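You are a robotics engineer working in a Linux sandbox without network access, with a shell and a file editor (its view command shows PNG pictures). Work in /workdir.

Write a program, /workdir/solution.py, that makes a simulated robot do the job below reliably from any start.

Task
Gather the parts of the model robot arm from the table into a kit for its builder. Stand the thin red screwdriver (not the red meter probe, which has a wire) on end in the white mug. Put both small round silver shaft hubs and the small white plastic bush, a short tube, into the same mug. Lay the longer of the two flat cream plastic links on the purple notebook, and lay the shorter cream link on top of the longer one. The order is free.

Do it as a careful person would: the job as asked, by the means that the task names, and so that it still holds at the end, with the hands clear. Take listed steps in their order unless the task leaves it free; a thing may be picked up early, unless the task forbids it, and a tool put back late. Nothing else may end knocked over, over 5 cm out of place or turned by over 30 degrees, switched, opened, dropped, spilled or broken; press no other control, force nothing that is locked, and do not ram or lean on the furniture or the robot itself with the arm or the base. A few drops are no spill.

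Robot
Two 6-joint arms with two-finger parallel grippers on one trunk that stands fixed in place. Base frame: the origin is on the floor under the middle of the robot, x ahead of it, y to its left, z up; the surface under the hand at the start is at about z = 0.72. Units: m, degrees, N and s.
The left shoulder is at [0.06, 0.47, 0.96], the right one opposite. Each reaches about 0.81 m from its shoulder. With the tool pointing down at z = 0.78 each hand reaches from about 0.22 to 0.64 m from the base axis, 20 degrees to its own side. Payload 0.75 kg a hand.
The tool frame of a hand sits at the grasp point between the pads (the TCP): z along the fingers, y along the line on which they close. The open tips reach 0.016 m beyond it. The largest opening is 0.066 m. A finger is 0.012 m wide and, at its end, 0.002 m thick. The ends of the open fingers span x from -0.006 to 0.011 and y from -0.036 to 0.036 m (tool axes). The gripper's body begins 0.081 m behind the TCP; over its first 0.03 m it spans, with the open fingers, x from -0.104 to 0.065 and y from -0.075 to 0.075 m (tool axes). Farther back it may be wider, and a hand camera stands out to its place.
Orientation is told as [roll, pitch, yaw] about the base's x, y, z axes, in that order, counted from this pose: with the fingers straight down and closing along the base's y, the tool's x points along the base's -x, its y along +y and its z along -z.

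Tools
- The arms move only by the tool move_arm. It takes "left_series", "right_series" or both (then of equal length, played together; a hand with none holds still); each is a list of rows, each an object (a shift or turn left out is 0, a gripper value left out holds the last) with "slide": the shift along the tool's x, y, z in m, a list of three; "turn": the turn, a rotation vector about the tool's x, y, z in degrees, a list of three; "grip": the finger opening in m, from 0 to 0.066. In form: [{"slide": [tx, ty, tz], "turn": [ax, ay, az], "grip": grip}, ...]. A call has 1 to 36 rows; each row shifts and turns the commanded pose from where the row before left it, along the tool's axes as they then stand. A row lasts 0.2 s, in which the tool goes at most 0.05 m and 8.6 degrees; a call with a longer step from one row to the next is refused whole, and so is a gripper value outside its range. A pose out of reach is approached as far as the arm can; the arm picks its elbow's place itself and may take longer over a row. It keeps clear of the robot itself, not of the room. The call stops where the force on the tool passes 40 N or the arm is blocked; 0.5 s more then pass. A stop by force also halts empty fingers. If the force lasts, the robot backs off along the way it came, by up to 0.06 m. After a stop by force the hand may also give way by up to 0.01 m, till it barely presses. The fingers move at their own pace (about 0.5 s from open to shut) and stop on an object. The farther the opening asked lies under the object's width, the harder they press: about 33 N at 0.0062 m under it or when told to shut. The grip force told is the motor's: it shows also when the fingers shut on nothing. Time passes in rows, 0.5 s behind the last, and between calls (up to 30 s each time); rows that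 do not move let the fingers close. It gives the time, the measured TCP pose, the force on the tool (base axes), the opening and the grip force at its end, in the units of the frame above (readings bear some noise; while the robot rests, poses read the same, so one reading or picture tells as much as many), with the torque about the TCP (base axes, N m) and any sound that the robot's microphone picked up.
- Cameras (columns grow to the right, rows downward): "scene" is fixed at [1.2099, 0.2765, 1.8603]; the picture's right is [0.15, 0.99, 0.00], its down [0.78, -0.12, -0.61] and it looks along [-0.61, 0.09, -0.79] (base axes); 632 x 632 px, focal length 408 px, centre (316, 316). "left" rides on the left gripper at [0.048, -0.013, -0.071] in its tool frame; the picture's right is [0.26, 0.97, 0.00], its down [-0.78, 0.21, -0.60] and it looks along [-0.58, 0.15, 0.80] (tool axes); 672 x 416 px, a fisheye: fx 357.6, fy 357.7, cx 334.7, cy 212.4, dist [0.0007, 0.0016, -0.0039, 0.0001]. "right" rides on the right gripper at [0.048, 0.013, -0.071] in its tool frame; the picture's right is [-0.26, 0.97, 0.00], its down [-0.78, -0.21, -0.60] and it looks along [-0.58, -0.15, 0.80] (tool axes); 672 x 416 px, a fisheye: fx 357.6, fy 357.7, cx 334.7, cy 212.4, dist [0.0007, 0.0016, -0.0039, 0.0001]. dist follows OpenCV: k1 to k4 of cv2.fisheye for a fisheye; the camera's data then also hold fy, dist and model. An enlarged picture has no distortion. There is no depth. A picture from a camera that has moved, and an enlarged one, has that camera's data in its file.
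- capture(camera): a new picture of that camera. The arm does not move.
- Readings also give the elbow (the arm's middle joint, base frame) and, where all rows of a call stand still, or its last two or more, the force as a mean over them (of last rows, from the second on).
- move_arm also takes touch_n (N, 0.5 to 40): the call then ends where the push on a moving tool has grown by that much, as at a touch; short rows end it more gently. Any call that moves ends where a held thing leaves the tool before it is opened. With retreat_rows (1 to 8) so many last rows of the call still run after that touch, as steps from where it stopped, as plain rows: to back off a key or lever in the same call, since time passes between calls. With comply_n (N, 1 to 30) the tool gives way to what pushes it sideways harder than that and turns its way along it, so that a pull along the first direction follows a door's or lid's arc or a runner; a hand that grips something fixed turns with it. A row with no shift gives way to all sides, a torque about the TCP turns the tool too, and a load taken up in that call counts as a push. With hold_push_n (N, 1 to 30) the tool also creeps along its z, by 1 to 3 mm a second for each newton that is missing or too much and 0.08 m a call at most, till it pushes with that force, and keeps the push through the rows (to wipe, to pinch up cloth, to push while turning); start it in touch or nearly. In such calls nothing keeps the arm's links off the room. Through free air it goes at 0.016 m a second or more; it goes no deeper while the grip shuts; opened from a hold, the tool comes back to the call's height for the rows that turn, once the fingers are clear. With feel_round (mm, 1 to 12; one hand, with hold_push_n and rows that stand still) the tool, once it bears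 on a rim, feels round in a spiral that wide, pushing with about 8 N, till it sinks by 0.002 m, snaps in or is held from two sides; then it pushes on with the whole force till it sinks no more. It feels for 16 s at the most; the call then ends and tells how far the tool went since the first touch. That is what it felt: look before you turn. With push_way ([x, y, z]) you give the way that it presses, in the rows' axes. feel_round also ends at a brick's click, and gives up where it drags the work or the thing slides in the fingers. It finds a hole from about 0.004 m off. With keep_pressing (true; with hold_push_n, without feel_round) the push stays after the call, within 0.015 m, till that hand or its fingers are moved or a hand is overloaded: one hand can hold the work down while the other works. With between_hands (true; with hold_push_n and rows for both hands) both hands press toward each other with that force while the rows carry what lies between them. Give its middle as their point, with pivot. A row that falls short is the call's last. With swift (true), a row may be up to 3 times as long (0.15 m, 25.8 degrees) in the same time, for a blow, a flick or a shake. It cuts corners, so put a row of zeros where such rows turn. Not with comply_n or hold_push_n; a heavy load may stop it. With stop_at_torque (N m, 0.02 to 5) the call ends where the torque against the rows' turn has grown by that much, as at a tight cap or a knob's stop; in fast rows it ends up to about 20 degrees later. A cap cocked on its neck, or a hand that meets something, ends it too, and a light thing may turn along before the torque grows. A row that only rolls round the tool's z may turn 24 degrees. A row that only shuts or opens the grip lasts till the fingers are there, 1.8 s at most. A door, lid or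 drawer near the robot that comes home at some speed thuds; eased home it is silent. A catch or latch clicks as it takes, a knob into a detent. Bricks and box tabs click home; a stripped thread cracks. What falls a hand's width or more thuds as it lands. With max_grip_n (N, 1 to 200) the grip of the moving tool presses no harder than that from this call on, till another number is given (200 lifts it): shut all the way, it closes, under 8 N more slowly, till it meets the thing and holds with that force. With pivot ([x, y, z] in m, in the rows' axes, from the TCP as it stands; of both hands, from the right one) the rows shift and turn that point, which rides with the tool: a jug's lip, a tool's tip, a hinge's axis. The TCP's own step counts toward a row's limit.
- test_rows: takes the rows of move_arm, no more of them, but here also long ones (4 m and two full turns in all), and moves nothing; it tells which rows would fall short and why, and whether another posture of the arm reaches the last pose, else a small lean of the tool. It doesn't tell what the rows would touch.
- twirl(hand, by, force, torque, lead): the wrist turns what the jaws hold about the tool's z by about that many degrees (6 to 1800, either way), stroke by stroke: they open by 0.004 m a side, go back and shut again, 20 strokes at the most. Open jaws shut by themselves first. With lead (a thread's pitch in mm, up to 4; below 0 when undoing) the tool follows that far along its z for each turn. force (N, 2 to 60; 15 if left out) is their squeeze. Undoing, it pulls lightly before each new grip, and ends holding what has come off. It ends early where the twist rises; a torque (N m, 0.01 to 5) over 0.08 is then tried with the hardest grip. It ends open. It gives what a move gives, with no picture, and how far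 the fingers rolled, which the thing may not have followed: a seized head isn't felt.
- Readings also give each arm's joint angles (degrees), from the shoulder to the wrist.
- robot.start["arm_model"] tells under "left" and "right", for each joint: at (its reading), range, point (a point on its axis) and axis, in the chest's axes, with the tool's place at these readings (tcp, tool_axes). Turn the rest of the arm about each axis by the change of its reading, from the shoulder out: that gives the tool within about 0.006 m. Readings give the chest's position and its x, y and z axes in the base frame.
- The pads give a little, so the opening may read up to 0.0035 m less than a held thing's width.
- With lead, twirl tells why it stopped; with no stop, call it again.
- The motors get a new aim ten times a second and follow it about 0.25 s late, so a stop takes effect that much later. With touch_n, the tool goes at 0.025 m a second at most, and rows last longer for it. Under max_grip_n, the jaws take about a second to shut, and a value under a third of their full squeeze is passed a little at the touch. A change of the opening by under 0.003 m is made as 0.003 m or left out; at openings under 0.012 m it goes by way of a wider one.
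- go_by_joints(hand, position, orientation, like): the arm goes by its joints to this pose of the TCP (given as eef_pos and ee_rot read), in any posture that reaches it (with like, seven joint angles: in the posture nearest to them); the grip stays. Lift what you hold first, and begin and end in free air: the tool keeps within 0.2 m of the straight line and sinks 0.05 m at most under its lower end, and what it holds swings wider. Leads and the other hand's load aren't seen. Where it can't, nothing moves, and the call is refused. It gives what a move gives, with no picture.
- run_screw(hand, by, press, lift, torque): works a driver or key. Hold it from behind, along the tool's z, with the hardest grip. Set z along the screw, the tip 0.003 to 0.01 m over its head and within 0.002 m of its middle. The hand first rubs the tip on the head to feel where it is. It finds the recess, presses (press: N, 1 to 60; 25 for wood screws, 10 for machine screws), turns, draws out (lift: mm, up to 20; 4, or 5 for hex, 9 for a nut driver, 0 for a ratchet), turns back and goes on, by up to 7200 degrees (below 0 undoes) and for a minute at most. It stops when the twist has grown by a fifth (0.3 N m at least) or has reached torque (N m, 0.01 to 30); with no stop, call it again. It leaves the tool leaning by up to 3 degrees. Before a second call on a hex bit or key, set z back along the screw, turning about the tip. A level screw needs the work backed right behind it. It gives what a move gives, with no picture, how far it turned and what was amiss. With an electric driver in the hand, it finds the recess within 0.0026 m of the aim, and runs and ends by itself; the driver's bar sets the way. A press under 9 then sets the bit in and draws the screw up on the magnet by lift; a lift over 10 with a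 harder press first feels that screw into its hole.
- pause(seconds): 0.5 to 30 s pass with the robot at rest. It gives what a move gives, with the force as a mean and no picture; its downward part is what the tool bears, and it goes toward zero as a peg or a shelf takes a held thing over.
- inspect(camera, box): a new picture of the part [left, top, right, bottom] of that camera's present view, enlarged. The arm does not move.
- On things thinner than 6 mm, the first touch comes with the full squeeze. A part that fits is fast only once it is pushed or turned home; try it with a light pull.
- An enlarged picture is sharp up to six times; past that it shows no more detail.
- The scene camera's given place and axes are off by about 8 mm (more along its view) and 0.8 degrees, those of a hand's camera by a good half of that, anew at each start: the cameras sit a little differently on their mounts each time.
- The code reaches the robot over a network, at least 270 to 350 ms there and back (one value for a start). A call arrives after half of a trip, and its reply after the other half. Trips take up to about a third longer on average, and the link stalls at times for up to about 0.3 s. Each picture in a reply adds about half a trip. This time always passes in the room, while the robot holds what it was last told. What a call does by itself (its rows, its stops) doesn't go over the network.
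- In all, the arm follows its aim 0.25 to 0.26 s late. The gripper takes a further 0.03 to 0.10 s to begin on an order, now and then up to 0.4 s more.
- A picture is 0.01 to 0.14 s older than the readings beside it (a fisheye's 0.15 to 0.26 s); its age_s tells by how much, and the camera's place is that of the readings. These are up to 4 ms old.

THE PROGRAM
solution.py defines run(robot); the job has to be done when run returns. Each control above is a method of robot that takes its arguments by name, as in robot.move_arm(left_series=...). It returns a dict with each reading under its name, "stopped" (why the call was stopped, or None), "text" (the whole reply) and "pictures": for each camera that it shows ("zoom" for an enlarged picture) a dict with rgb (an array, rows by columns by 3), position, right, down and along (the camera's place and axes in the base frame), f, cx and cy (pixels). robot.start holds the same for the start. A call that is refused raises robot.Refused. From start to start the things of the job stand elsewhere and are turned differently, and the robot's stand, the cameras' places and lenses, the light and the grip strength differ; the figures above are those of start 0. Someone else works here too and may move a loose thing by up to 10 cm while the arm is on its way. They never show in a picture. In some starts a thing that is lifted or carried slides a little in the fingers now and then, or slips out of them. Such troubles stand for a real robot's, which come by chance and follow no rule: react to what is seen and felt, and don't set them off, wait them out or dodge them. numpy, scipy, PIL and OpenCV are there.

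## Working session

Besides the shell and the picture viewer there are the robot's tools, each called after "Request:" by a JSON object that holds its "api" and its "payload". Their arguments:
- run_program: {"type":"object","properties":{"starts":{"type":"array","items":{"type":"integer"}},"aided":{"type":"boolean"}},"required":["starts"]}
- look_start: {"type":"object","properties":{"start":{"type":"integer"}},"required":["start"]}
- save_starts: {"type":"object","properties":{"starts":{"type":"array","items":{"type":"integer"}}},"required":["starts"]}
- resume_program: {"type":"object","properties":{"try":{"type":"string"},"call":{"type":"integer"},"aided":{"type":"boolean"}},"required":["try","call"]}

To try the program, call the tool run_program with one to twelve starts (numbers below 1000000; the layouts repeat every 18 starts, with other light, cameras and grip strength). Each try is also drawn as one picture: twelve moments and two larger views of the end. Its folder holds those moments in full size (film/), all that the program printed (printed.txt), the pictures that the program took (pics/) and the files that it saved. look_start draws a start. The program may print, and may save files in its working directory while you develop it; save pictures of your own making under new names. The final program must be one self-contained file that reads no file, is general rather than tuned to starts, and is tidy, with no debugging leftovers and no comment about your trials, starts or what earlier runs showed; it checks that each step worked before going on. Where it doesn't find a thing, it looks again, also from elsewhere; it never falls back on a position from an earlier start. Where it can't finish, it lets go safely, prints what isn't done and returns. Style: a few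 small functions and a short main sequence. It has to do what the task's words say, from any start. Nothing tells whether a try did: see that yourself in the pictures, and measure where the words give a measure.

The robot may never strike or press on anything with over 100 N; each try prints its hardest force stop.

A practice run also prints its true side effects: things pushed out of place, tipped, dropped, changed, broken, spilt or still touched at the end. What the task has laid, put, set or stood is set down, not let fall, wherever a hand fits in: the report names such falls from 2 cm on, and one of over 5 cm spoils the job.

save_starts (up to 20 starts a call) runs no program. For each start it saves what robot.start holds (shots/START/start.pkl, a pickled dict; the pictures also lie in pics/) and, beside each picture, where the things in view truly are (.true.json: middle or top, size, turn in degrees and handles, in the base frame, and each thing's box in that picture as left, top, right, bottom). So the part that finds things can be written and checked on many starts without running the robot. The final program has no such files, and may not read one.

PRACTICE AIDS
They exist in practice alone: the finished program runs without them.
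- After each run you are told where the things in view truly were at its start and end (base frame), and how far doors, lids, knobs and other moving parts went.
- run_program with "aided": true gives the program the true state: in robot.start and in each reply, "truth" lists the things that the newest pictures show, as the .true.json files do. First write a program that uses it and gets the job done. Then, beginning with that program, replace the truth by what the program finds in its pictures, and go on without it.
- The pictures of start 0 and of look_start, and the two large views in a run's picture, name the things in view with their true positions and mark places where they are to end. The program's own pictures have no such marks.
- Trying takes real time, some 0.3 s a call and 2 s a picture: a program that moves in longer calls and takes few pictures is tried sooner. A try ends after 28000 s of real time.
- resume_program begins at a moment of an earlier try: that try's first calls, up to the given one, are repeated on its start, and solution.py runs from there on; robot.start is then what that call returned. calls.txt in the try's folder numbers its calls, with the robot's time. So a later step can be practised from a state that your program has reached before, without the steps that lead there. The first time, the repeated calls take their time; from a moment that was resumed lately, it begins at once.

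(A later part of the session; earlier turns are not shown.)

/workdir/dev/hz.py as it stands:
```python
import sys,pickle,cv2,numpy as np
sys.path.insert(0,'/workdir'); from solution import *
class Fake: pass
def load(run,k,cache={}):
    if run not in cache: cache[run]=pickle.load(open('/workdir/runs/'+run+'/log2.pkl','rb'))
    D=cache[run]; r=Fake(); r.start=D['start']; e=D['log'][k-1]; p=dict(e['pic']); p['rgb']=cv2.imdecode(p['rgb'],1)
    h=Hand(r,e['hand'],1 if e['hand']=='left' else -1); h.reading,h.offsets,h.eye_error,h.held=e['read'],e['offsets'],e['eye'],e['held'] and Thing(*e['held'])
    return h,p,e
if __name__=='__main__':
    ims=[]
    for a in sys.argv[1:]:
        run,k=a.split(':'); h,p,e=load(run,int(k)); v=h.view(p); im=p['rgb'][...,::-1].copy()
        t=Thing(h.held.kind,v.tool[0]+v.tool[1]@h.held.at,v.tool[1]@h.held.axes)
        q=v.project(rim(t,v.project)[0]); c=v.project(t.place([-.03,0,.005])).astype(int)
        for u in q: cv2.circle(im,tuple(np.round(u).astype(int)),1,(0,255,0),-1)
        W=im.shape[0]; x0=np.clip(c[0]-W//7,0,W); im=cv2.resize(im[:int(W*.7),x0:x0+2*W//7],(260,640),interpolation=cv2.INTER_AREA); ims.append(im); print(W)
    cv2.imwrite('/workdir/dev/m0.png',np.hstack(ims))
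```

```bash
cd /workdir && cat dev/p3_hand.py dev/p4_plan.py
```

```text
# ---- The arms ----

class Pose(namedtuple('Pose', 'at yaw pitch')):
    """A place of the grasp point; with a pitch above 0 the fingers point to the camera's side."""

    @property
    def axes(self):
        return turn(self.yaw, self.pitch) * [-1, 1, -1]

    @staticmethod
    def of(at, axes):
        yaw = np.degrees(np.arctan2(-axes[0, 1], axes[1, 1]))
        fingers = axes[:, 2] @ turn(yaw)
        return Pose(at, yaw, np.degrees(np.arctan2(-fingers[0], -fingers[2])))

    def shifted(self, by):
        return self._replace(at=self.at + by)

    def raised(self, height):
        return self.shifted(max(height - self.at[2], 0) * UP)

    def backed(self, height):
        """The pose so much higher on the way in, which slants a little with the fingers."""
        return self.shifted(height * (UP - 0.3 * self.axes[:, 2] * [1, 1, 0]))


Frame = namedtuple('Frame', 'at axes')
Posture = namedtuple('Posture', 'directions points fold margin yaw')


class Slipped(Exception):
    """The held thing has left the fingers."""


def displaced(at, axes, by):
    return at + by[:3], Rotation.from_rotvec(by[3:]).as_matrix() @ axes


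def finger_parts(gap):
    sections = [(0, 2, -3, 8), (22, 12, -10, 14), (49, 25, -19, 23), (66, 28, -26, 29)]
    finger = np.array([(x, 500 * gap + y, 16 - back) for back, thick, *xs in sections for x in xs for y in (0, thick)])
    return [finger / 1000, finger / 1000 * [1, -1, 1]]


class Hand:
    """An arm and its camera. Each joint's reading is off by an angle, which it learns from what it sees."""
    UPPER, FORE, WRIST = 0.3058, 0.3001, 0.1997

    def __init__(self, robot, name, side):
        self.robot, self.name, self.side = robot, name, side
        self.shoulder = np.array([0.06, 0.47 * side, 0.96])
        self.reading, self.lens = robot.start, robot.start['pictures'][name]
        self.offsets, self.eye_error = np.zeros(6), np.zeros(3)
        self.sightings, self.held = [], None
        self.start_afresh()
        at, axes = self.as_read()
        self.eye = (self.lens['position'] - at) @ axes
        self.optics = axes.T @ np.transpose([self.lens[k] for k in ('right', 'down', 'along')])

    def read(self, what):
        return self.reading[f'{self.name}_{what}']

    def posture(self, at, axes):
        """The joints' axes, a point on each, the elbow's fold, the degrees left to a limit, and the unwound yaw.

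        An arm that is too straight counts as a limit: its joints' friction then reads as a large force.
        """
        wrist = at - self.WRIST * axes[:, 2]
        span, out = np.linalg.norm(wrist - self.shoulder), unit((wrist - self.shoulder) * [1, 1, 0])
        half = np.arccos(min((self.UPPER ** 2 + span ** 2 - self.FORE ** 2) / (2 * self.UPPER * span), 1))
        rise = np.arcsin((wrist - self.shoulder)[2] / span) + half
        elbow = self.shoulder + self.UPPER * (np.cos(rise) * out + np.sin(rise) * UP)
        fore, level = unit(wrist - elbow), np.array([-out[1], out[0], 0])
        hinge = unit(np.cross(fore, axes[:, 2]))
        rise, half, bend, roll, bearing = np.degrees([
            rise, half, np.arccos(fore @ axes[:, 2]), np.arctan2(-hinge @ axes[:, 0], hinge @ axes[:, 1]), np.arctan2(out[1], out[0])])
        return Posture(np.array([UP, level, level, fore, hinge, axes[:, 2]]), np.array([self.shoulder] * 2 + [elbow] + [wrist] * 3),
                       half, min(rise - 12, half - 20, 70 - half, bend - 20, 118 - bend, 165 - abs(roll)), bearing + roll)

    def leverage(self, at, axes):
        """How the grasp point shifts and turns with each joint."""
        directions, points = self.posture(at, axes)[:2]
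        return np.c_[np.cross(directions, at - points), directions]

    def margin(self, pose):
        return self.posture(pose.at, pose.axes).margin

    def corrected(self, at, axes):
        return displaced(at, axes, self.offsets @ self.leverage(at, axes))

    def as_read(self):
        return np.array(self.read('eef_pos')), Rotation.from_euler('xyz', self.read('ee_rot'), degrees=True).as_matrix() * [-1, 1, -1]

    def measured(self):
        return self.corrected(*self.as_read())

    def drawn_in(self, pose):
        """The pose, nearer to the shoulder if the arm would be too straight there."""
        reach = pose.at - self.WRIST * pose.axes[:, 2] - self.shoulder
        return pose.shifted(min(np.sqrt(0.56 ** 2 - reach[2] ** 2) - apart(reach, UP), 0) * unit(reach * [1, 1, 0]))

    def route(self, start, goal, pace=0.035):
        """Close steps between two poses; the wrist goes straight, so that all of them are within reach."""
        start, goal = self.unwound(start), self.unwound(goal)
        first, last = (np.r_[p.at - self.WRIST * p.axes[:, 2], p.pitch * turn(p.yaw)[:, 1], p.yaw] for p in (start, goal))
        folding = self.posture(start.at, start.axes).fold - self.posture(goal.at, goal.axes).fold
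        count = int(max(np.linalg.norm((last - first)[:3]) / pace, np.linalg.norm((last - first)[3:]) / 7.5, abs(folding) / 2.5)) + 1
        steps = []
        for way in np.linspace(first, last, count + 1)[1:]:
            axes = Rotation.from_rotvec(way[3:6], degrees=True).as_matrix() @ Pose(0, way[6], 0).axes
            steps.append(Frame(way[:3] + self.WRIST * axes[:, 2], axes))
        return steps

    def rows_to(self, pose):
        near = displaced(pose.at, pose.axes, -self.offsets @ self.leverage(pose.at, pose.axes))
        at, axes = displaced(pose.at, pose.axes, -self.offsets @ self.leverage(*near) - self.lag)
        was_at, was_axes = self.command
        spin = Rotation.from_matrix(was_axes.T @ axes).as_rotvec()
        count = int(max(np.linalg.norm(at - was_at) / 0.049, np.degrees(np.linalg.norm(spin)) / 8.4)) + 1
        self.command = at, axes
        return [{'slide': Rotation.from_rotvec(-spin * k / count).apply((at - was_at) @ was_axes / count).tolist(),
                 'turn': np.degrees(spin / count).tolist()} for k in range(count)]

    def play(self, rows):
        self.reading = self.robot.move_arm(**{f'{self.name}_series': rows})
        return not self.reading['stopped']

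    def move(self, *poses, pace=0.035):
        """Goes through the poses; False if it was stopped or fell short, and then the aim is where the hand is."""
        steps = [step for start, goal in zip((self.aim, *poses), poses) for step in self.route(start, goal, pace)]
        rows, self.aim = [row for step in steps for row in self.rows_to(step)], self.unwound(poses[-1])
        arrived = all(self.play(rows[i:i + 36]) for i in range(0, len(rows), 36)) and np.linalg.norm(self.miss()[:3]) < 0.04
        if not arrived:
            DBG('STOP', self.name, str(self.reading['stopped'])[:70], np.round(self.miss() * 1e3, 1), self.read('joint angles'))
            self.start_afresh()
        if self.held and (self.read('finger_gap') if arrived else self.grip(0)) < 0.003:
            raise Slipped
        return arrived

    def start_afresh(self):
        self.command, self.lag = self.as_read(), np.zeros(6)
        self.aim = self.unwound(Pose.of(*self.measured()))

    def unwound(self, pose):
        """The same pose with the yaw that the wrist can reach without passing its stop."""
        yaw = self.posture(pose.at, pose.axes).yaw
        return pose._replace(yaw=yaw + wrap(pose.yaw - yaw))

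    def miss(self):
        at, axes = self.measured()
        return np.r_[at - self.aim.at, Rotation.from_matrix(axes @ self.aim.axes.T).as_rotvec()]

    def sink(self, pose):
        """Comes down slowly to a pose, and takes what friction holds the hand off it into account from then on."""
        arrived = self.move(pose, pace=0.008)
        if arrived:
            self.lag = self.lag + self.miss()
        return arrived

    def lower(self, pose):
        """Sinks to a pose in short stages, until something holds it up; returns how far above the pose it is."""
        for height in np.arange(0.015, self.aim.at[2] - pose.at[2] - 0.008, 0.02)[::-1]:
            lag = self.lag
            if not self.sink(pose.backed(height)) or self.miss()[2] > 0.007:
                self.lag = lag
                break
            DBG('  stage', round(height, 3), np.round(self.miss() * 1e3, 1), self.read('wrist_force'))
        else:
            self.move(pose, pace=0.005)
        return self.measured()[0][2] - pose.at[2]

    def grip(self, opening):
        if not self.play([{'grip': opening}, {}]):
            DBG('STOP grip', str(self.reading['stopped'])[:200])
            self.start_afresh()
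        return self.read('finger_gap')

    def viewpoint(self, point, distance, lean, yaw):
        """A pose, turned near to yaw, from which the point is seen past the fingers along a line that leans so much."""
        aside = self.held is not None and 'link' in self.held.kind
        sight = unit(np.array([-0.2, 0.5 * self.side, 0.85] if aside else [-0.36 if self.held is None else -0.25, 0.1 * self.side, 0.92]))
        poses = []
        for change, pitch in itertools.product(range(-180, 180, 15), range(-20, 31, 5)):
            axes = Pose(point, yaw + change, pitch).axes
            pose = Pose(point - axes @ (distance * sight + self.eye), yaw + change, pitch)
            poses.append((apart(axes @ sight, lean) + abs(change) / 900, pose))
        return next((pose for _, pose in sorted(poses, key=lambda p: p[0]) if pose.at[0] > 0.24 and self.margin(pose) > 1), None)

    def picture(self, point, half):
        """An enlarged picture of the square of so many pixels round a point."""
        at, axes = self.measured()
        sight = unit(((point - at) @ axes - self.eye - self.eye_error) @ self.optics)
        middle = self.lens['f'] * np.arccos(sight[2]) * unit(sight[:2]) + [self.lens['cx'], self.lens['cy']]
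        middle = np.clip(middle, half, np.array(self.lens['rgb'].shape[1::-1]) - half)
        return self.enlarged([int(v) for v in (*(middle - half), *(middle + half))])

    def enlarged(self, box):
        reply = self.robot.inspect(camera=self.name, box=box)
        RECORD(self, reply)
        return reply['pictures']['zoom']

    def view(self, picture, hide_held=True):
        axes = np.transpose([picture[k] for k in ('right', 'down', 'along')]) @ self.optics.T
        as_read = picture['position'] - axes @ self.eye, axes
        at, axes = self.corrected(*as_read)
        parts = finger_parts(self.read('finger_gap')) + [p for p, _ in (self.held.parts() if self.held and hide_held else [])]
        view = View(picture, at + axes @ (self.eye + self.eye_error), axes @ self.optics, [at + p @ axes.T for p in parts])
        view.tool, view.as_read = (at, axes), as_read
        return view

    def note(self, view, thing, label):
        """Keeps a sighting of a thing that stands on the table; all those with one label may be of one place."""
        level = SHAPES[thing.kind].level
        (at, axes), (read_at, read_axes) = view.tool, view.as_read
        eye, sight = (view.origin - at) @ axes, (thing.at + level * thing.axes[:, 2] - view.origin) @ axes
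        self.sightings.append((label, read_at, read_axes @ eye, read_axes @ sight, TABLE + level, self.leverage(read_at, read_axes)))

    def learn(self):
        """The joint offsets with which things keep their places and sizes from one view to the next."""
        if not self.sightings:
            return
        labels, at, eye, sight, height, leverage = map(np.array, zip(*self.sightings))
        first, second = np.nonzero(np.triu(labels[:, None] == labels, 1))
        far = np.linalg.norm(sight, axis=1)

        def places(offsets):
            error = offsets @ leverage
            spin = Rotation.from_rotvec(error[:, 3:])
            origin, ray = at + error[:, :3] + spin.apply(eye), spin.apply(sight)
            stretch = (height - origin[:, 2]) / ray[:, 2]
            return (origin + stretch[:, None] * ray)[:, :2], stretch - 1, error[:, :3].mean(0)

        def misfit(offsets):
            spots, stretch, shift = places(offsets)
            return np.r_[(weights[:, None] * (spots[first] - spots[second])).ravel(), stretch * size_weights, shift / 0.005,
                         offsets / np.radians([1.5, 0.7, 0.7, 3.5, 1.5, 3])]

        for doubt in (0.02, 0.01, 0.005, 0.003):
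            spots, stretch, _ = places(self.offsets)
            weights = 1 / (1 + (apart(spots[first], spots[second]) / doubt) ** 2) / (0.002 + 0.003 * (far[first] + far[second]))
            size_weights = 1 / (1 + (stretch / (10 * doubt)) ** 2) / 0.015
            self.offsets = least_squares(misfit, self.offsets, max_nfev=8).x

    def find_fingertips(self, pictures):
        """Works out how the camera sits from the open fingers, which stay dark in all of the pictures."""
        view = self.view(pictures[0])
        at, axes = view.tool
        light = np.max([cv2.medianBlur(p['rgb'].max(2), 5) for p in pictures], axis=0)
        dark = cv2.morphologyEx((light < np.percentile(light, [2, 50]).mean()).astype(np.uint8), cv2.MORPH_OPEN, np.ones((3, 3)))
        corners, found = [], []
        for side in (1, -1):
            _, labels, stats, _ = cv2.connectedComponentsWithStats(dark * (side * (np.arange(len(dark[0])) - view.centre[0]) > 0))
            spots = np.argwhere(labels == 1 + stats[1:, cv2.CC_STAT_AREA].argmax())[:, ::-1]
            corners.append((0.008, side * self.read('finger_gap') / 2, 0.016))
            found.append(spots[(spots @ [-0.6 * side, -1]).argmax()])
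        fit = least_squares(lambda e: np.r_[(view.project(at + (corners - e) @ axes.T) - found).ravel(), e / 0.005], np.zeros(3))
        self.eye_error = self.eye_error + fit.x
        DBG('fingertips', np.round(fit.fun[:4], 1))


# ---- Choosing grasps ----

Grip = namedtuple('Grip', 'along turns tips width opening')
GRIPS = {
    'hub': Grip([0], range(0, 360, 30), 0.003, 0.02, 0.04),
    'bush': Grip([0], [0, 180], 0.006, 0.021, 0.04),
    'long link': Grip([-0.012, -0.027, 0.003], [0, 180], 0.002, 0.038, 0.06),
    'short link': Grip([-0.009, -0.024, 0.006], [0, 180], 0.002, 0.038, 0.06),
    'screwdriver': Grip([-0.03, -0.055], [0, 180], 0.0015, 0.012, 0.034),
    'hub, on edge': Grip([0], range(0, 360, 90), 0.003, 0.015, 0.04),
    'hub, aslant': Grip([0], range(0, 360, 30), 0.002, 0.016, 0.04),
    'bush, on end': Grip([0], range(0, 360, 30), 0.008, 0.021, 0.04),
}
GRIPS.update({f'{name}, flipped': GRIPS[name] for name in LINKS})
Placing = namedtuple('Placing', 'cost pose over')
PAD = np.array([0.002, 0, 0.011])
BODY = np.vstack([block((-20, 20), range(-75, 76, 30), [-81]), block((-60, -105), (-45, 0, 45), [-96]), block([-115], (-45, 0, 45), [-118]),
                  block([54], (-30, 0, 30), [-68]), block([65], (-30, 0, 30), (-79, -110))])
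ROBOT_FRONT, ROBOT_TOP = 0.19, 0.86
YAWS = range(0, 360, 15)


def in_hand(thing, at, axes):
    """The thing in the tool's frame."""
    return thing._replace(at=(thing.at - at) @ axes, axes=axes.T @ thing.axes)


def pose_for(held, at, axes):
    """Where the tool has to be for the held thing to be at this place."""
    pose = Pose.of(at, axes @ held.axes.T)
    return pose.shifted(-pose.axes @ held.at)


def holds(kind):
    """The ways to hold a thing that lies flat, each with a cost for being slanted or off its middle."""
    grip = GRIPS[kind]
    for along, yaw, pitch in itertools.product(grip.along, grip.turns, range(-40, 41, 10)):
        axes = Pose(0, yaw, pitch).axes
        lowest = (np.vstack(finger_parts(0)) @ axes[2]).min()
        at = np.r_[[along, 0] - axes[:2] @ PAD, grip.tips - lowest]
        yield ((pitch - 5) / (30 if pitch > 0 else 22)) ** 2 + (along != grip.along[0]), in_hand(Thing(kind, np.zeros(3), np.eye(3)), at, axes)


@lru_cache
def hand_points(gap):
    """Points on the hand's body and all over its fingers."""
    fingers = [zoom(finger.reshape(4, 2, 2, 3), (1.75, 2, 1, 1), order=1).reshape(-1, 3) for finger in finger_parts(gap)]
    return np.vstack([BODY, *fingers])


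def clearance(pose, points, things):
    """The least room between these points of the hand and the things or the robot."""
    points = pose.at + points @ pose.axes.T
    room = [np.maximum(points[:, 0] - ROBOT_FRONT - 0.015, points[:, 2] - ROBOT_TOP)]
    return np.min(room + [thing.distance(points) for thing in things if apart(thing.at, pose.at) < 0.35])


def strain(hand, pose, over, opening, things):
    """A cost that grows as a pose nears other things, or as it or the pose over it nears the arm's limits."""
    margin = min(hand.margin(pose), hand.margin(over))
    if margin < -3:
        return np.inf
    room = clearance(pose, hand_points(opening), things)
    return (max(3 - margin, 0) / 2) ** 2 + (max(0.012 - room, 0) / 0.005) ** 2


def best_placing(hand, held, placings, things):
    opening = GRIPS[held.kind].width + 0.01
    options = [Placing(cost + strain(hand, pose, over, opening, things) + abs(wrap(pose.yaw - hand.aim.yaw)) / 500, pose, over)
               for cost, pose, over in placings(held)]
    return min(options, key=lambda option: option.cost, default=Placing(np.inf, None, None))


def picking(hand, held, thing, things):
    pose = pose_for(held, thing.at, thing.axes)
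    return strain(hand, pose, pose.backed(0.05), GRIPS[thing.kind].opening, things)


def plan_direct(hand, thing, ways, placings, things, beside_goal):
    """The cost and the hold with which this hand best takes the thing to its goal."""
    best = np.inf, None
    for cost, held in sorted(((c + picking(hand, h, thing, things), h) for c, h in ways), key=lambda o: o[0]):
        if cost < best[0]:
            best = min(best, (cost + best_placing(hand, held, placings, beside_goal).cost, held), key=lambda o: o[0])
    return best


def plan_relay(giver, taker, thing, ways, spots, placings, things, beside_goal):
    """The cost, the hold and the spot at which one hand best lays the thing down for the other."""
    gives = [(cost + picking(giver, held, thing, things), held) for cost, held in ways]
    takes = [(cost + best_placing(taker, held, placings, beside_goal).cost, held) for cost, held in ways]
    gives, takes = (sorted((o for o in options if o[0] < np.inf), key=lambda o: o[0])[:14] for options in (gives, takes))
    best = np.inf, None, None
    for spot in spots if gives and takes else []:
        onward = min(cost + picking(taker, held, spot, things) for cost, held in takes) + spot.score
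        if onward + gives[0][0] < best[0]:
            best = min([best] + [(onward + cost + picking(giver, held, spot, things), held, spot) for cost, held in gives], key=lambda o: o[0])
    return best


def plan_drag(hand, thing, shift, things):
    """The cost, the pose and the shift with which the shut fingertips best press on the thing's top and draw it along."""
    top = SHAPES[thing.kind].level if thing.name in LINKS else SIZES[thing.kind][2]
    tip, mug = thing.place([GRIPS[thing.kind].along[0], 0, top - 0.005]), [t for t in things if t.kind in MUG]
    poses = [Pose(tip - Pose(0, yaw, pitch).axes @ [PAD[0], 0, 0.016], yaw, pitch) for yaw in YAWS for pitch in range(-40, 41, 10)]
    cost = lambda pose: (pose.pitch / 25) ** 2 + sum(strain(hand, p, p.backed(0.05), 0, mug) for p in (pose, pose.shifted(shift)))
    return min(((min(cost(pose), 99), pose, shift) for pose in poses), key=lambda plan: plan[0])


def from_above(cost, pose, height, aside=0.0):
    return Placing(cost, pose, pose.backed(height).shifted(aside * pose.axes[:, 1]))


def lying(at, yaws, aside=0.0):
    """Placings that lay the held thing flat; yaws are (cost, yaw) pairs, and at gives the place for a yaw."""
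    return lambda held: [from_above(cost, pose_for(held, at(yaw), turn(yaw)), 0.04, aside) for cost, yaw in yaws]


def into_mug(mug):
    """The fingers as deep in the mug as they fit."""
    return lambda held: [from_above(0, Pose(mug.at + turn(yaw) @ [PAD[0], 0, 0.08], yaw, 0), 0.06) for yaw in range(0, 360, 30)]


def upright_in(mug):
    """The screwdriver's tip on the mug's bottom and its handle leaning close to the rim."""
    def placings(held):
        if (held.axes.T @ -held.at)[0] > -0.045:
            return []
        ways = [(mug.at + turn(yaw) @ [-0.016, 0, 0.005], turn(yaw, 83.5)) for yaw in YAWS]
        poses = [pose_for(held, tip - axes @ [0.0725, 0, 0.006], axes) for tip, axes in ways]
        return [from_above((pose.pitch / 45) ** 4, pose, 0.12) for pose in poses if abs(pose.pitch) < 58]
    return placings


def on_notebook(notebook):
    at = notebook.at + SIZES['notebook'][2] * UP
    return lying(lambda yaw: at, [(0.3 * np.cos(np.radians(yaw)) ** 2, notebook.yaw + yaw) for yaw in YAWS])


def on_link(link):
    """The short link balanced on the long one's boss, along it if possible; it comes from the side, so as not to hide it."""
    boss = link.place([-0.046, 0, 0.017])
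    return lying(lambda yaw: boss + turn(yaw) @ [0.009, 0, 0], [(abs(wrap(yaw)) / 40, link.yaw + yaw) for yaw in YAWS], 0.055)
```

```bash
cd /workdir && cat dev/p5_job.py dev/debug.py
```

```text
# ---- Looking round and doing the job ----

SURVEY = [(0.32, 0.40), (0.48, 0.40), (0.48, 0.24), (0.32, 0.24), (0.32, 0.08), (0.48, 0.08)]
FARTHER = [(0.40, -0.04), (0.40, 0.16), (0.40, 0.32), (0.36, 0.54), (0.52, 0.54), (0.60, 0.36), (0.58, 0.18)]
LEANS = [(0.08, 0), (0.02, 0.3), (0.02, -0.3)]
GRID = np.dstack([*np.meshgrid(np.arange(0.2, 0.6, 0.005), np.arange(-0.6, 0.6, 0.005), indexing='ij'), np.full((80, 240), TABLE)])
GOALS = {'hub': ('mug', into_mug), 'bush': ('mug', into_mug), 'screwdriver': ('mug', upright_in),
         'long link': ('notebook', on_notebook), 'short link': ('long link', on_link)}
TRIES = 15


class NotFound(Exception):
    """A thing is seen nowhere."""


class Bench:
    """The two hands and what they know of the table."""

    def __init__(self, robot):
        self.hands = [Hand(robot, 'right', -1), Hand(robot, 'left', 1)]
        self.things, self.tall, self.doubted, self.mirages, self.fell_at_mug = [], [], [], [], []
        self.handled, self.missed, self.slipped, self.handle_signs = Counter(), Counter(), set(), 0
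        self.holds = {kind: list(holds(kind)) for kind in GRIPS}
        self.bare = np.zeros(GRID.shape[:2], bool)
        self.busy = self.hands[1]

    def other(self, hand):
        return self.hands[hand is self.hands[0]]

    def known(self, name):
        return max((t for t in self.things if t.name == name), key=lambda t: t.score, default=None)

    def forget(self, thing, score=np.inf):
        """Drops the sightings of its kind at this thing's place and, where there is only one such thing, the poorer ones elsewhere."""
        self.things = [t for t in self.things if t.name != thing.name or apart(t.at, thing.at) > 0.025 and (t.name == 'hub' or t.score > score)]

    def floor_under(self, thing):
        """The top of the table or of the notebook; near the notebook's edge, the thing's apparent height decides."""
        notebook, top = self.known('notebook'), TABLE + SIZES['notebook'][2]
        margin = 0 if thing.fallen else np.clip(2.5 * (thing.at[2] - (TABLE + top) / 2), -0.02, 0.02)
        return top if notebook and thing.kind in GRIPS and notebook.covers(thing.at, margin) else TABLE

    def resting(self, screwdriver):
        """The height and the pitch at which the screwdriver rests, as it may lie across the notebook's edge."""
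        along, slopes = np.linspace(-0.07, 0.07, 29), np.arange(-12, 13) / 40
        floors = [self.floor_under(screwdriver._replace(at=screwdriver.at + x * turn(screwdriver.yaw)[:, 0])) for x in along]
        heights = (floors - 0.004 * (along > 0.002) - np.outer(slopes, along)).max(1)
        lowest = (heights - 0.02 * slopes).argmin()
        return heights[lowest], -np.degrees(slopes[lowest])

    def remember(self, hand, view, thing):
        """Sets a sighting down on what it lies on, keeps it and returns it."""
        far, level = np.linalg.norm(thing.at - view.origin), SHAPES[thing.kind].level
        floor, pitch = self.floor_under(thing), thing.pitch if thing.name in LINKS and abs(thing.pitch) > 4 else 0
        if thing.kind == 'screwdriver':
            floor, pitch = self.resting(thing)
        if thing.name in LINKS and (far < 0.2 or thing.at[2] - floor > 0.003 + 0.015 * far):
            floor = max(thing.at[2], TABLE - 0.005)
        elif not thing.fallen:
            if floor == TABLE:
                hand.note(view, thing, f'{thing.name} {self.handled[thing.name]}')
            if far < 0.2:
                floor = np.clip(thing.at[2], floor - 0.005, floor + 0.004)
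        axes, ray = turn(thing.yaw, pitch), thing.at + level * thing.axes[:, 2] - view.origin
        thing = thing._replace(at=view.origin + ray * (floor + level - view.origin[2]) / ray[2] - level * axes[:, 2], axes=axes)
        self.forget(thing, thing.score + 0.05 if far > 0.33 else np.inf)
        self.things.append(thing)
        self.bare |= thing.distance(GRID) < 0.015
        if thing.kind == 'mug':
            self.handle_signs = 0.8 * self.handle_signs + handle_signs(view, thing)
            axes = turn(5 * self.handle_signs.argmax())
            self.things = [t for t in self.things if t.kind != 'handle'] + [Thing('handle', self.known('mug').at + 0.058 * axes[:, 0], axes)]
        return thing

    def within_reach(self, thing):
        """False for a part that is too far off or in the mug, or where the fingers have twice shut on nothing."""
        mug, far = self.known('mug'), min(apart(hand.shoulder, thing.at) for hand in self.hands) > 0.69
        mirage = sum(t.name == thing.name and apart(t.at, thing.at) < 0.015 for t in self.mirages) > 1
        return thing.kind not in GRIPS or not (far or mirage or mug and mug.covers(thing.at))

    def park(self, hand):
        self.travel(hand, Pose(np.array([0.3, 0.42 * hand.side, 1.03]), 0, 0))

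    def travel(self, hand, goal):
        """Goes to the goal over the things on the way, and no higher than needed; the other hand makes room first."""
        if self.busy is not hand:
            self.park(self.busy)
            self.busy = hand
        points = np.vstack([hand_points(hand.read('finger_gap')), *(p for p, _ in (hand.held.parts() if hand.held else []))])
        clear = lambda step: clearance(step, points, self.things + self.tall) > 0.03 and step.at[2] + (points @ step.axes[2]).min() > TABLE + 0.05
        for pace in (0.035, 0.02, 0.01):
            for height in np.arange(TABLE + 0.08, 1.03, 0.02):
                way = [hand.drawn_in(pose.raised(height)) for pose in (hand.aim, goal)]
                if all(map(clear, [way[0], *hand.route(*way)])):
                    break
            if hand.move(*way, goal, pace=pace):
                return True
        return False

    def take_picture(self, hand, point, distance, lean=LEANS[0], yaw=None):
        pose = hand.viewpoint(point, distance, lean, hand.aim.yaw if yaw is None else yaw)
        if pose is None:
            return None
        arrived = self.travel(hand, pose)
        if hand.held:
            return hand.picture(point, 190)
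        if arrived and hand.read('finger_gap') < 0.06:
            hand.grip(0.066)
        return hand.enlarged([185, 0, 485, 300]) if distance > 0.3 else hand.picture(point, 150)

    def study(self, hand, picture, kinds, height=TABLE):
        """Keeps and returns the things of these kinds that a picture shows within reach."""
        view = hand.view(picture)
        ray = view.ray(np.array(view.clear.shape) / 2)
        middle = view.origin + ray * (height - view.origin[2]) / min(ray[2], -0.3)
        tones, seen = view.sample(view.project(GRID), 2)
        self.bare |= seen & has_colour(tones, 'wood')
        found = []
        for thing in sorted(recognise(view, kinds, middle, 0.55 * np.linalg.norm(middle - view.origin)), key=lambda t: (t.kind in GRIPS, t.score)):
            if self.within_reach(thing):
                found.append(self.remember(hand, view, thing))
        return [thing for thing in found if any(thing is t for t in self.things)]

    def survey(self):
        for hand in self.hands:
            pictures = [self.take_picture(hand, np.array([x, hand.side * y, TABLE]), 0.38) for x, y in SURVEY]
            pictures = [picture for picture in pictures if picture]
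            hand.find_fingertips(pictures)
            before = list(self.things), self.bare.copy()
            for _ in range(2):
                self.things, self.bare, hand.sightings = list(before[0]), before[1].copy(), []
                for picture in pictures:
                    self.study(hand, picture, [*GOALS, 'mug', 'notebook'])
                hand.learn()
            DBG(hand.name, 'eye', np.round(hand.eye_error * 1e3, 1), 'offsets', np.round(np.degrees(hand.offsets), 1))
        DBG('known', *(f'{t.kind} {np.round(t.at[:2], 3)} {t.score:.2f};' for t in self.things))

    def look_for(self, hand, name, point, distance, lean=LEANS[0], yaw=None, expected=None):
        """The thing of this name nearest to the point, as the hand sees it now."""
        picture = self.take_picture(hand, point, distance, lean, yaw)
        if picture is None:
            return None
        seen = expected and confirm(hand.view(picture), expected)
        if seen and seen is not expected and seen.score > 0.85 and not seen.fallen and self.within_reach(seen):
            found = [self.remember(hand, hand.view(picture), seen)]
        else:
            kinds = [*(LINKS if name in LINKS else SMALL if name in SMALL else [name])]
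            kinds += [kind for kind in SHAPES if self.handled[name] and kind.startswith(name + ',')]
            found = [t for t in self.study(hand, picture, kinds, expected.at[2] if expected else point[2]) if t.name == name]
        if found:
            hand.learn()
        return min(found, key=lambda t: apart(t.at, point), default=None)

    def search(self, name, hands, near):
        """Looks round the place where a thing was last, from several sides, and then all over the table."""
        spots = [(hand, np.array([x, hand.side * y, TABLE])) for hand in hands for x, y in SURVEY + FARTHER]
        spots.sort(key=lambda spot: (spot[0] is not hands[0], apart(spot[1], near)))
        looks = [(lean, (hands[0], near)) for lean in LEANS] + list(itertools.product(LEANS, spots))
        for lean, (hand, point) in looks:
            DBG('search', name, hand.name, np.round(point[:2], 2))
            if thing := self.look_for(hand, name, point, 0.36, lean):
                return thing
        raise NotFound(name)

    def find(self, name):
        return self.known(name) or self.search(name, self.hands, np.array([0.4, -0.2, TABLE]))

    def look_again(self, hand, thing, yaw=None):
        """The thing as this hand sees it now, or as it is found after a search."""
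        self.forget(thing)
        distance = {'notebook': 0.36, 'mug': 0.28}.get(thing.kind, 0.25)
        seen = self.look_for(hand, thing.name, thing.at + SHAPES[thing.kind].level * UP, distance, yaw=yaw, expected=thing)
        return seen or self.search(thing.name, [hand] if hand.held else [hand, self.other(hand)], thing.at)

    def room_among(self, things):
        """A function that tells how far each stretch of a thing is from these things and from all that isn't bare table."""
        free = cv2.distanceTransform(cv2.morphologyEx(self.bare.astype(np.uint8), cv2.MORPH_CLOSE, np.ones((3, 3))), cv2.DIST_L2, 3) * 0.005
        free = np.min([free] + [t.distance(GRID) for t in things], axis=0)

        def room(thing):
            cells = np.round((thing.spine() - GRID[0, 0])[:, :2] / 0.005).astype(int)
            return free[tuple(np.clip(cells, 0, np.array(free.shape) - 1).T)] - SIZES[thing.kind][1]
        return room

    def free_spots(self, thing):
        """Places between the arms where the thing can lie on the bare table, clear of all else."""
        room_for = self.room_among([t for t in self.things if t is not thing])
        edge, spots = GRID[np.argmax(self.bare[:, 60:180].mean(1) > 0.3), 0, 0], []
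        for x, y, yaw in itertools.product(np.arange(0.28, 0.47, 0.02), np.arange(-0.12, 0.13, 0.03), range(0, 360, 30)):
            spot = Thing(thing.kind, np.array([x, y, TABLE]), turn(yaw))
            room, inward = room_for(spot).min(), spot.spine()[:, 0].min() - SIZES[thing.kind][1] - edge
            if room > 0.004:
                spots.append(spot._replace(score=(max(0.03 - room, 0) / 0.012) ** 2 + (max(0.05 - inward, 0) / 0.018) ** 2))
        return sorted(spots, key=lambda s: s.score + 5 * abs(s.at[1]))[:150]

    def plan(self, hands, thing, target):
        """The hand, its hold, and the spot to lay the thing on first if no hand can take it all the way."""
        ways, placings = self.holds[thing.kind], GOALS[thing.name][1](target)
        others = [t for t in self.things if t is not thing]
        beside_goal = [t for t in others if t.name not in (target.name, 'notebook')]
        plans = [(*plan_direct(hand, thing, ways, placings, others, beside_goal), None, hand) for hand in hands]
        if min(plan[0] for plan in plans) > 6:
            for giver in hands:
                cost, held, spot = plan_relay(giver, self.other(giver), thing, ways, self.free_spots(thing), placings, others, beside_goal)
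                plans.append((cost + 2, held, spot, giver))
        cost, held, spot, hand = min(plans, key=lambda plan: plan[0])
        DBG('plan', thing.kind, np.round(thing.at, 3), round(thing.yaw), [round(float(p[0]), 1) for p in plans], hand.name, spot and (np.round(spot.at[:2], 2), round(spot.yaw)))
        return (hand, held, spot) if cost < np.inf else None

    def glance(self, hand, thing):
        """The thing as it is seen from close by, or None if it seems to have gone; at one place that is believed once only."""
        picture = hand.picture(thing.place(SHAPES[thing.kind].level * UP), 110 if thing.name in SMALL else 200)
        if hand.held and hand.held.name not in SMALL:
            hand.held = find_held(hand.view(picture, hide_held=False), hand.held)
        if hand.held and hand.held.kind == thing.kind:
            return thing
        view = hand.view(picture)
        seen = confirm(view, thing)
        if seen is None and not any(t.kind == thing.kind and apart(t.at, thing.at) < 0.012 for t in self.doubted):
            DBG('DOUBT', thing.kind)
            self.doubted.append(thing)
            return None
        return thing if seen is None or seen is thing else self.remember(hand, view, seen)

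    def hover(self, hand, pose, thing):
        return self.glance(hand, thing) if self.travel(hand, pose.backed(0.025)) and hand.sink(pose) else None

    def drag(self, hand, thing):
        """Draws a thing that can't be gripped where it lies a little way into the open; False if that can't be done either."""
        others = [t for t in self.things if t is not thing and not all(t.covers(point) for point in thing.spine())]
        room_for = self.room_among(others)
        openness = lambda shift: sum(np.minimum(room_for(thing._replace(at=thing.at + k * shift)), 0.03).sum() for k in (0.3, 0.6, 1))
        shifts = sorted((0.04 * turn(yaw)[:, 0] for yaw in YAWS), key=openness)[-4:]
        cost, pose, shift = min((plan_drag(hand, thing, shift, others) for shift in shifts[::-1]), key=lambda plan: plan[0] // 3)
        DBG('DRAG', thing.kind, np.round(shift, 3), 'cost %.1f yaw %d pitch %d' % (cost, pose.yaw, pose.pitch))
        if cost > 15:
            return False
        hand.grip(0)
        if self.travel(hand, pose.backed(0.06)) and hand.sink(pose.backed(0.04)) and (above := hand.lower(pose)) < 0.016:
            if above < 0.002:
                pose = pose.shifted(-0.006 * UP)
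                hand.move(pose, pace=0.005)
            DBG('  pressed', np.round(hand.miss() * 1e3, 1), hand.read('wrist_force'))
            hand.move(pose.shifted(shift), pace=0.005)
            DBG('  dragged', np.round(hand.miss() * 1e3, 1), hand.read('wrist_force'))
            self.forget(thing)
            self.things.append(thing._replace(at=thing.at + 0.7 * shift))
        hand.move(hand.aim.backed(0.05), pace=0.02)
        self.handled[thing.name] += 1
        return True

    def pick(self, hand, thing, held):
        grip, pose = GRIPS[thing.kind], pose_for(held, thing.at, thing.axes)
        points = pose.at + hand_points(grip.opening) @ pose.axes.T
        in_the_way = {t.kind for t in self.things if t is not thing and t.distance(points).min() < (0.001 if t.kind in MUG else -0.003)}
        if in_the_way & MUG or self.missed[thing.name] > (-1 if in_the_way else 1):
            self.missed[thing.name] = -1
            if self.drag(hand, thing) or in_the_way & MUG:
                return False
        hand.grip(grip.opening)
        self.missed[thing.name] += 1
        thing = self.hover(hand, pose.backed(0.04), thing)
        if thing is None:
            return False
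        pose = pose_for(held, thing.at, thing.axes)
        above = hand.lower(pose)
        at, axes = hand.measured()
        DBG('pick', thing.kind, 'yaw %.0f pitch %.0f' % (pose.yaw, pose.pitch), 'miss', np.round((at - pose.at) @ turn(pose.yaw) * 1e3, 1), hand.read('wrist_force'))
        self.handled[thing.name] += 1
        if above < 0.004 and abs(hand.grip(0) - grip.width) < 0.007:
            hand.held = held._replace(at=in_hand(thing, at, axes).at * [1, 0, 1])
            self.missed[thing.name] = 0
            self.forget(thing)
        else:
            DBG('MISSED', above, hand.read('finger_gap'))
            if thing.fallen and hand.read('finger_gap') < 0.003:
                self.mirages.append(thing)
            self.holds[thing.kind] = [(cost + (way is held), way) for cost, way in self.holds[thing.kind]]
            hand.grip(grip.opening)
        hand.move(hand.aim.backed(0.04), pace=0.02)
        return hand.held is not None

    def set_down(self, hand, target, placings_on):
        """Brings the held thing over its goal, checks that the target is still there, and lowers it; True if it is down."""
        refused = []

        def choose(place):
            blocked = lambda way: 9 * sum(abs(wrap(way.pose.yaw - yaw)) < 40 for yaw in refused)
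            placings = lambda held: [way._replace(cost=way.cost + blocked(way)) for way in placings_on(place)(held)]
            return best_placing(hand, hand.held, placings, [t for t in self.things if t.name not in (target.name, 'notebook')])

        for _ in range(5):
            way = choose(target)
            if way.cost == np.inf:
                return False
            seen = self.hover(hand, way.over, target)
            if seen and (way := choose(seen)).cost < np.inf and apart(way.over.at, hand.aim.at) < 0.025 and abs(wrap(way.over.yaw - hand.aim.yaw)) < 12:
                pose, height = way.pose, way.over.at[2] - way.pose.at[2]
                if apart(hand.aim.at, pose.backed(height).at) > 0.008:
                    hand.move(pose.backed(height), pace=0.02)
                above = hand.lower(pose)
                DBG('place', hand.held.kind, 'yaw %.0f pitch %.0f' % (pose.yaw, pose.pitch), 'miss', np.round((hand.measured()[0] - pose.at) * 1e3, 1), hand.read('finger_gap'))
                if above < 0.01 + 0.005 * len(refused) and (target.kind != 'mug' or self.glance(hand, seen)):
                    return True
                refused.append(pose.yaw)
                hand.move(pose.backed(height), pace=0.02)
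                seen = None
            target = seen or (target if target.kind == hand.held.kind else self.look_again(hand, target))
        return False

    def let_go(self, hand):
        """Opens the fingers a little, draws them out, and returns the thing where it was left."""
        held, (at, axes) = hand.held, hand.measured()
        hand.held = None
        hand.grip(min(hand.read('finger_gap') + (0.005 if held.name in SMALL else 0.017), 0.066))
        hand.move(hand.aim.backed(0.06), pace=0.02)
        return Thing(held.kind, at + axes @ held.at, turn(Thing(held.kind, at, axes @ held.axes).yaw), 1.0)

    def lay_at(self, hand, spot):
        if not self.set_down(hand, spot, lambda s: lying(lambda yaw: s.at, [(0, s.yaw)])):
            pose = pose_for(hand.held, spot.at, spot.axes)
            self.travel(hand, pose.backed(0.04))
            hand.lower(pose)
        self.things.append(self.let_go(hand))

    def carry(self, hand, thing, target, spot):
        """Takes the held thing to its goal; else lays it on the spot, or back. True if it was let go at its goal."""
        try:
            if spot is None and self.set_down(hand, target, GOALS[thing.name][1]):
                left = self.let_go(hand)
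                self.slipped.discard(thing.name)
                if thing.name in LINKS:
                    self.things.append(left)
                return True
        except NotFound:
            pass
        self.lay_at(hand, spot or thing)
        return False

    def bring(self, name):
        """One try at taking a thing to its goal, or to a spot for the other hand; True if it was let go at its goal."""
        expected, target = self.find(name), self.find(GOALS[name][0])
        plan = self.plan(self.hands, expected, target)
        if plan is None:
            self.look_again(min(self.hands, key=lambda hand: apart(hand.shoulder, expected.at)), expected)
            return False
        hand, held, spot = plan
        if spot is None:
            was, target = target, self.look_again(hand, target)
            if self.busy is not hand or apart(was.at, target.at) > 0.025:
                return False
        thing = self.look_again(hand, expected, pose_for(held, expected.at, expected.axes).yaw)
        plan = self.busy is hand and apart(thing.at, expected.at) < 0.025 and self.plan([hand], thing, target)
        try:
            return bool(plan) and self.pick(hand, thing, plan[1]) and self.carry(hand, thing, target, plan[2])
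        except Slipped:
            place, hand.held = hand.measured()[0], None
            DBG('SLIPPED', name, np.round(place, 3))
            self.slipped.add(name)
            if target.kind == 'mug' and apart(place, target.at) < 0.06:
                if name not in SMALL:
                    return True
                self.fell_at_mug.append(name)
            lost = Thing(name, place, np.eye(3), 1.0)
            self.things.append(lost._replace(at=np.r_[place[:2], self.floor_under(lost)]))
            return False

    def long_link_lies(self):
        link, notebook = self.find('long link'), self.find('notebook')
        ends = link.place(np.outer([-0.05, 0.05], [1, 0, 0]))
        return all(notebook.covers(end) for end in ends) and link.at[2] > TABLE + 0.007 and abs(link.pitch) < 9

    def short_link_lies(self):
        """Whether the short link has stayed where it was let go, and has at most tipped onto the long one's tail."""
        laid, base = self.find('short link'), self.known('long link')
        if laid.at[2] < TABLE + 0.021:
            return False
        link = self.look_again(self.busy, laid)
        DBG('balance', np.round((link.at - laid.at) * 1e3, 1), link.kind, round(link.pitch, 1), round(link.score, 2))
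        sag = 12 if abs(wrap(link.yaw - base.yaw)) < 12 else 7
        return apart(link.at, laid.at) < 0.025 and link.at[2] > TABLE + 0.021 and -7 < link.pitch < sag

    def screwdriver_stands(self):
        """Whether the red handle is seen in the mouth of the mug."""
        hand = self.busy
        self.tall = [self.known('mug')._replace(at=self.known('mug').at + 0.06 * UP)]
        picture = self.take_picture(hand, self.known('mug').at + 0.095 * UP, 0.29)
        if not picture:
            return False
        mug = (self.study(hand, picture, ['mug']) or [self.known('mug')])[0]
        grid, tones, seen = hand.view(picture).plan(mug.at + 0.095 * UP, 0.045, 0.001)
        red = (seen & has_colour(tones, 'red') & (apart(grid, mug.at) < 0.042)).sum()
        DBG('red', red)
        return red > 40


def put_in_mug(bench, name):
    """A small part that has slipped over the mug, and then lies nowhere on the table, is in it."""
    try:
        return any(bench.bring(name) and (name in SMALL or bench.screwdriver_stands()) for _ in range(TRIES))
    except NotFound as missing:
        if str(missing) != name or name not in bench.fell_at_mug:
            raise
        bench.fell_at_mug.remove(name)
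        return True


def stack_links(bench):
    """A link that has slipped into its place is laid again by hand, unless that keeps failing."""
    for attempt in range(2 * TRIES):
        if attempt == TRIES:
            bench.slipped.clear()
        if 'long link' in bench.slipped or not bench.long_link_lies():
            if bench.bring('long link'):
                bench.look_again(bench.busy, bench.known('notebook'))
                bench.look_again(bench.busy, bench.known('long link'))
        elif 'short link' not in bench.slipped and bench.short_link_lies():
            return True
        else:
            bench.bring('short link')
    return False


def run(robot):
    bench = Bench(robot)
    bench.survey()
    done = {}
    for step in ('first hub', 'second hub', 'bush', 'links', 'screwdriver', 'links'):
        try:
            done[step] = stack_links(bench) if step == 'links' else put_in_mug(bench, step.split()[-1])
        except NotFound as missing:
            print(f'No {missing} is seen.')
            done[step] = False
    bench.park(bench.busy)
    undone = [step for step in done if not done[step]]
    print('Not done: ' + ', '.join(undone) if undone else 'The kit is complete.')

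import pickle
LOG=[]; LINES=[]
def DBG(*a): LINES.append('[%d] '%len(LOG)+' '.join(map(str,a)))
def RECORD(hand,reply):
    p=dict(reply['pictures']['zoom']); p['rgb']=cv2.imencode('.jpg',p['rgb'],[1,96])[1]
    LOG.append(dict(hand=hand.name,pic=p,truth=reply.get('truth'),read={k:v for k,v in hand.reading.items() if k not in('pictures','text','truth')},offsets=hand.offsets.copy(),eye=hand.eye_error.copy(),held=hand.held and tuple(hand.held),aim=tuple(hand.aim)))
_run=run
def run(robot):
    try: _run(robot)
    except Exception:
        import traceback; DBG(traceback.format_exc()); print(traceback.format_exc()[-600:])
    open('dbg.txt','w').write('\n'.join(LINES)+'\n')
    st=dict(robot.start); end=robot.capture(camera='scene').get('truth'); pickle.dump(dict(log=LOG,start=st,end=end),open('log2.pkl','wb'))
```

```bash
cd /workdir && cat dev/sd2.py; cat dev/sd.py; ls runs | tail -30; python dev/sd2.py runs/023_* runs/025_* 2>&1 | tail -40
```

```text
import sys,re; sys.path.insert(0,'dev')
from hz import *
for d in sys.argv[1:]:
    run=d[5:]; L=open(d+'/dbg.txt').read().splitlines()
    P=[l for l in L if 'place screwdriver' in l and abs(int(re.search(r'pitch (-?\d+)',l)[1]))>30]
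    if not P: continue
    k=int(re.match(r'\[(\d+)',P[-1])[1]); h,p,e=load(run,k+1)
    if not h.held: continue
    T=[t for t in e['truth'] if t['name']=='insulated screwdriver']
    v=h.view(p,hide_held=False); held=find_held(v,h.held); at,axes=v.tool
    t=Thing('screwdriver',at+axes@held.at,axes@held.axes); tip=t.place([.0725,0,.006]); aim=Pose(*e['aim'])
    lean=(-t.axes[:,0])@turn(aim.yaw)
    end=[x for x in load.__defaults__[0][run]['end'] if x['name']=='insulated screwdriver'][0]
    print(run.replace('_start','.'),'true foot %.0f'%((T[0]['foot_top_z'][0]-.72)*1e3),'est tip %.1f'%((tip[2]-.72)*1e3),'lean %.1f'%np.degrees(lean[0]),'*' if end['centre'][2]<.79 else ' ',LINES[-1].split('screwdriver')[1])
    load.__defaults__[0].clear()
import sys,pickle,re,numpy as np
for d in sys.argv[1:]:
    D=pickle.load(open(d+'/log2.pkl','rb')); L=open(d+'/dbg.txt').read().splitlines()
    g=lambda T,n:[t for t in T or [] if t['name']==n]
    mug=g(D['end'],'mug')[0]; a=np.radians(mug['yaw']); c=np.array(mug['centre'][:2])-.019*np.array([np.cos(a),np.sin(a)])
    def pol(t,ref=None):
        v=np.array(t['centre'][:2])-c
        return v
    P=[l for l in L if 'place screwdriver' in l and abs(int(re.search(r'pitch (-?\d+)',l)[1]))>0]
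    l=P[-1]; k=int(re.match(r'\[(\d+)',l)[1]); yaw,pitch=map(int,re.search(r'yaw (-?\d+) pitch (-?\d+)',l).groups())
    before=g(D['log'][k]['truth'],'insulated screwdriver'); end=g(D['end'],'insulated screwdriver')
    if not before or not end: print(d,'?'); continue
    u=np.array([np.cos(np.radians(yaw)),np.sin(np.radians(yaw))]); R=np.array([u,[-u[1],u[0]]]).T
    f=lambda t:'(%3.0f,%3.0f,z%2.0f)'%(*(pol(t)@R*1e3),(t['centre'][2]-.72)*1e3)
    print(d[5:].replace('_start','.'),'p%d'%pitch,l.split('miss')[1][:19].ljust(19),'held',f(before[0]),'foot %.0f'%((before[0]['foot_top_z'][0]-.72)*1e3),'end',f(end[0]),'*' if end[0]['centre'][2]<.79 else ' ',' '.join(f(t) for n in('shaft hub','nylon bush') for t in g(D['log'][k]['truth'],n)))
017_start55
017_start61
018_start83
019_start55
020_start55
021_start61
022_start79
023_start79
024_start100
024_start101
024_start102
024_start103
024_start104
024_start105
024_start96
024_start97
024_start98
024_start99
025_start114
025_start115
025_start116
025_start117
025_start118
025_start119
025_start120
025_start121
025_start122
025_start123
025_start124
025_start125
023.79 true foot 8 est tip 6.8 lean 5.8    e0.94 [ 0.4 -0.1 -1.8] [-0.   0.5 -0.4]
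025.114 true foot 6 est tip 8.7 lean 5.8    e0.97 [-0.7  0.1  0.7] [0.  0.4 0.3]
025.115 true foot 6 est tip 4.5 lean 7.1    e0.97 [ 0.9  0.  -0.6] [-0.1 -0.5  0. ]
025.116 true foot 16 est tip -2.3 lean 5.9 *  e0.87 [ 5.6 -2.7  3.5] [-0.   0.7 -1.9]
025.117 true foot 6 est tip 6.7 lean 5.9    e0.97 [ 1.1  0.5 -0.1] [0.  0.2 0.6]
025.118 true foot 13 est tip -1.2 lean 6.0    e0.89 [11.1  1.7 -7. ] [-0.1 -0.6  2.1]
025.119 true foot 19 est tip 20.1 lean 5.9 *  e0.92 [-6.1 -2.  -0.1] [ 0.1  0.4 -3. ]
025.120 true foot 206 est tip 206.5 lean 51.2    e0.94 [0.8 2.  1.7] [0.  0.2 2.4]
025.121 true foot 6 est tip 8.8 lean 6.0    e0.90 [-0.8  0.4  0.5] [0.1 0.2 0.5]
025.122 true foot 12 est tip 1.3 lean 6.8    e0.97 [ 2.8  0.7 -0.6] [ 0.1 -0.4  0.3]
025.123 true foot 6 est tip 7.8 lean 5.8    e0.91 [-1.  -0.2  0.4] [ 0.   0.7 -0. ]
025.124 true foot 23 est tip 21.1 lean 21.8 *  e0.82 [ 0.3  0.5 11.8] [ -0.5 -17.   -0.1]
025.125 true foot 6 est tip 5.0 lean 5.9    e0.94 [-0.2  0.2  0.1] [0.1 0.3 0.2]
```

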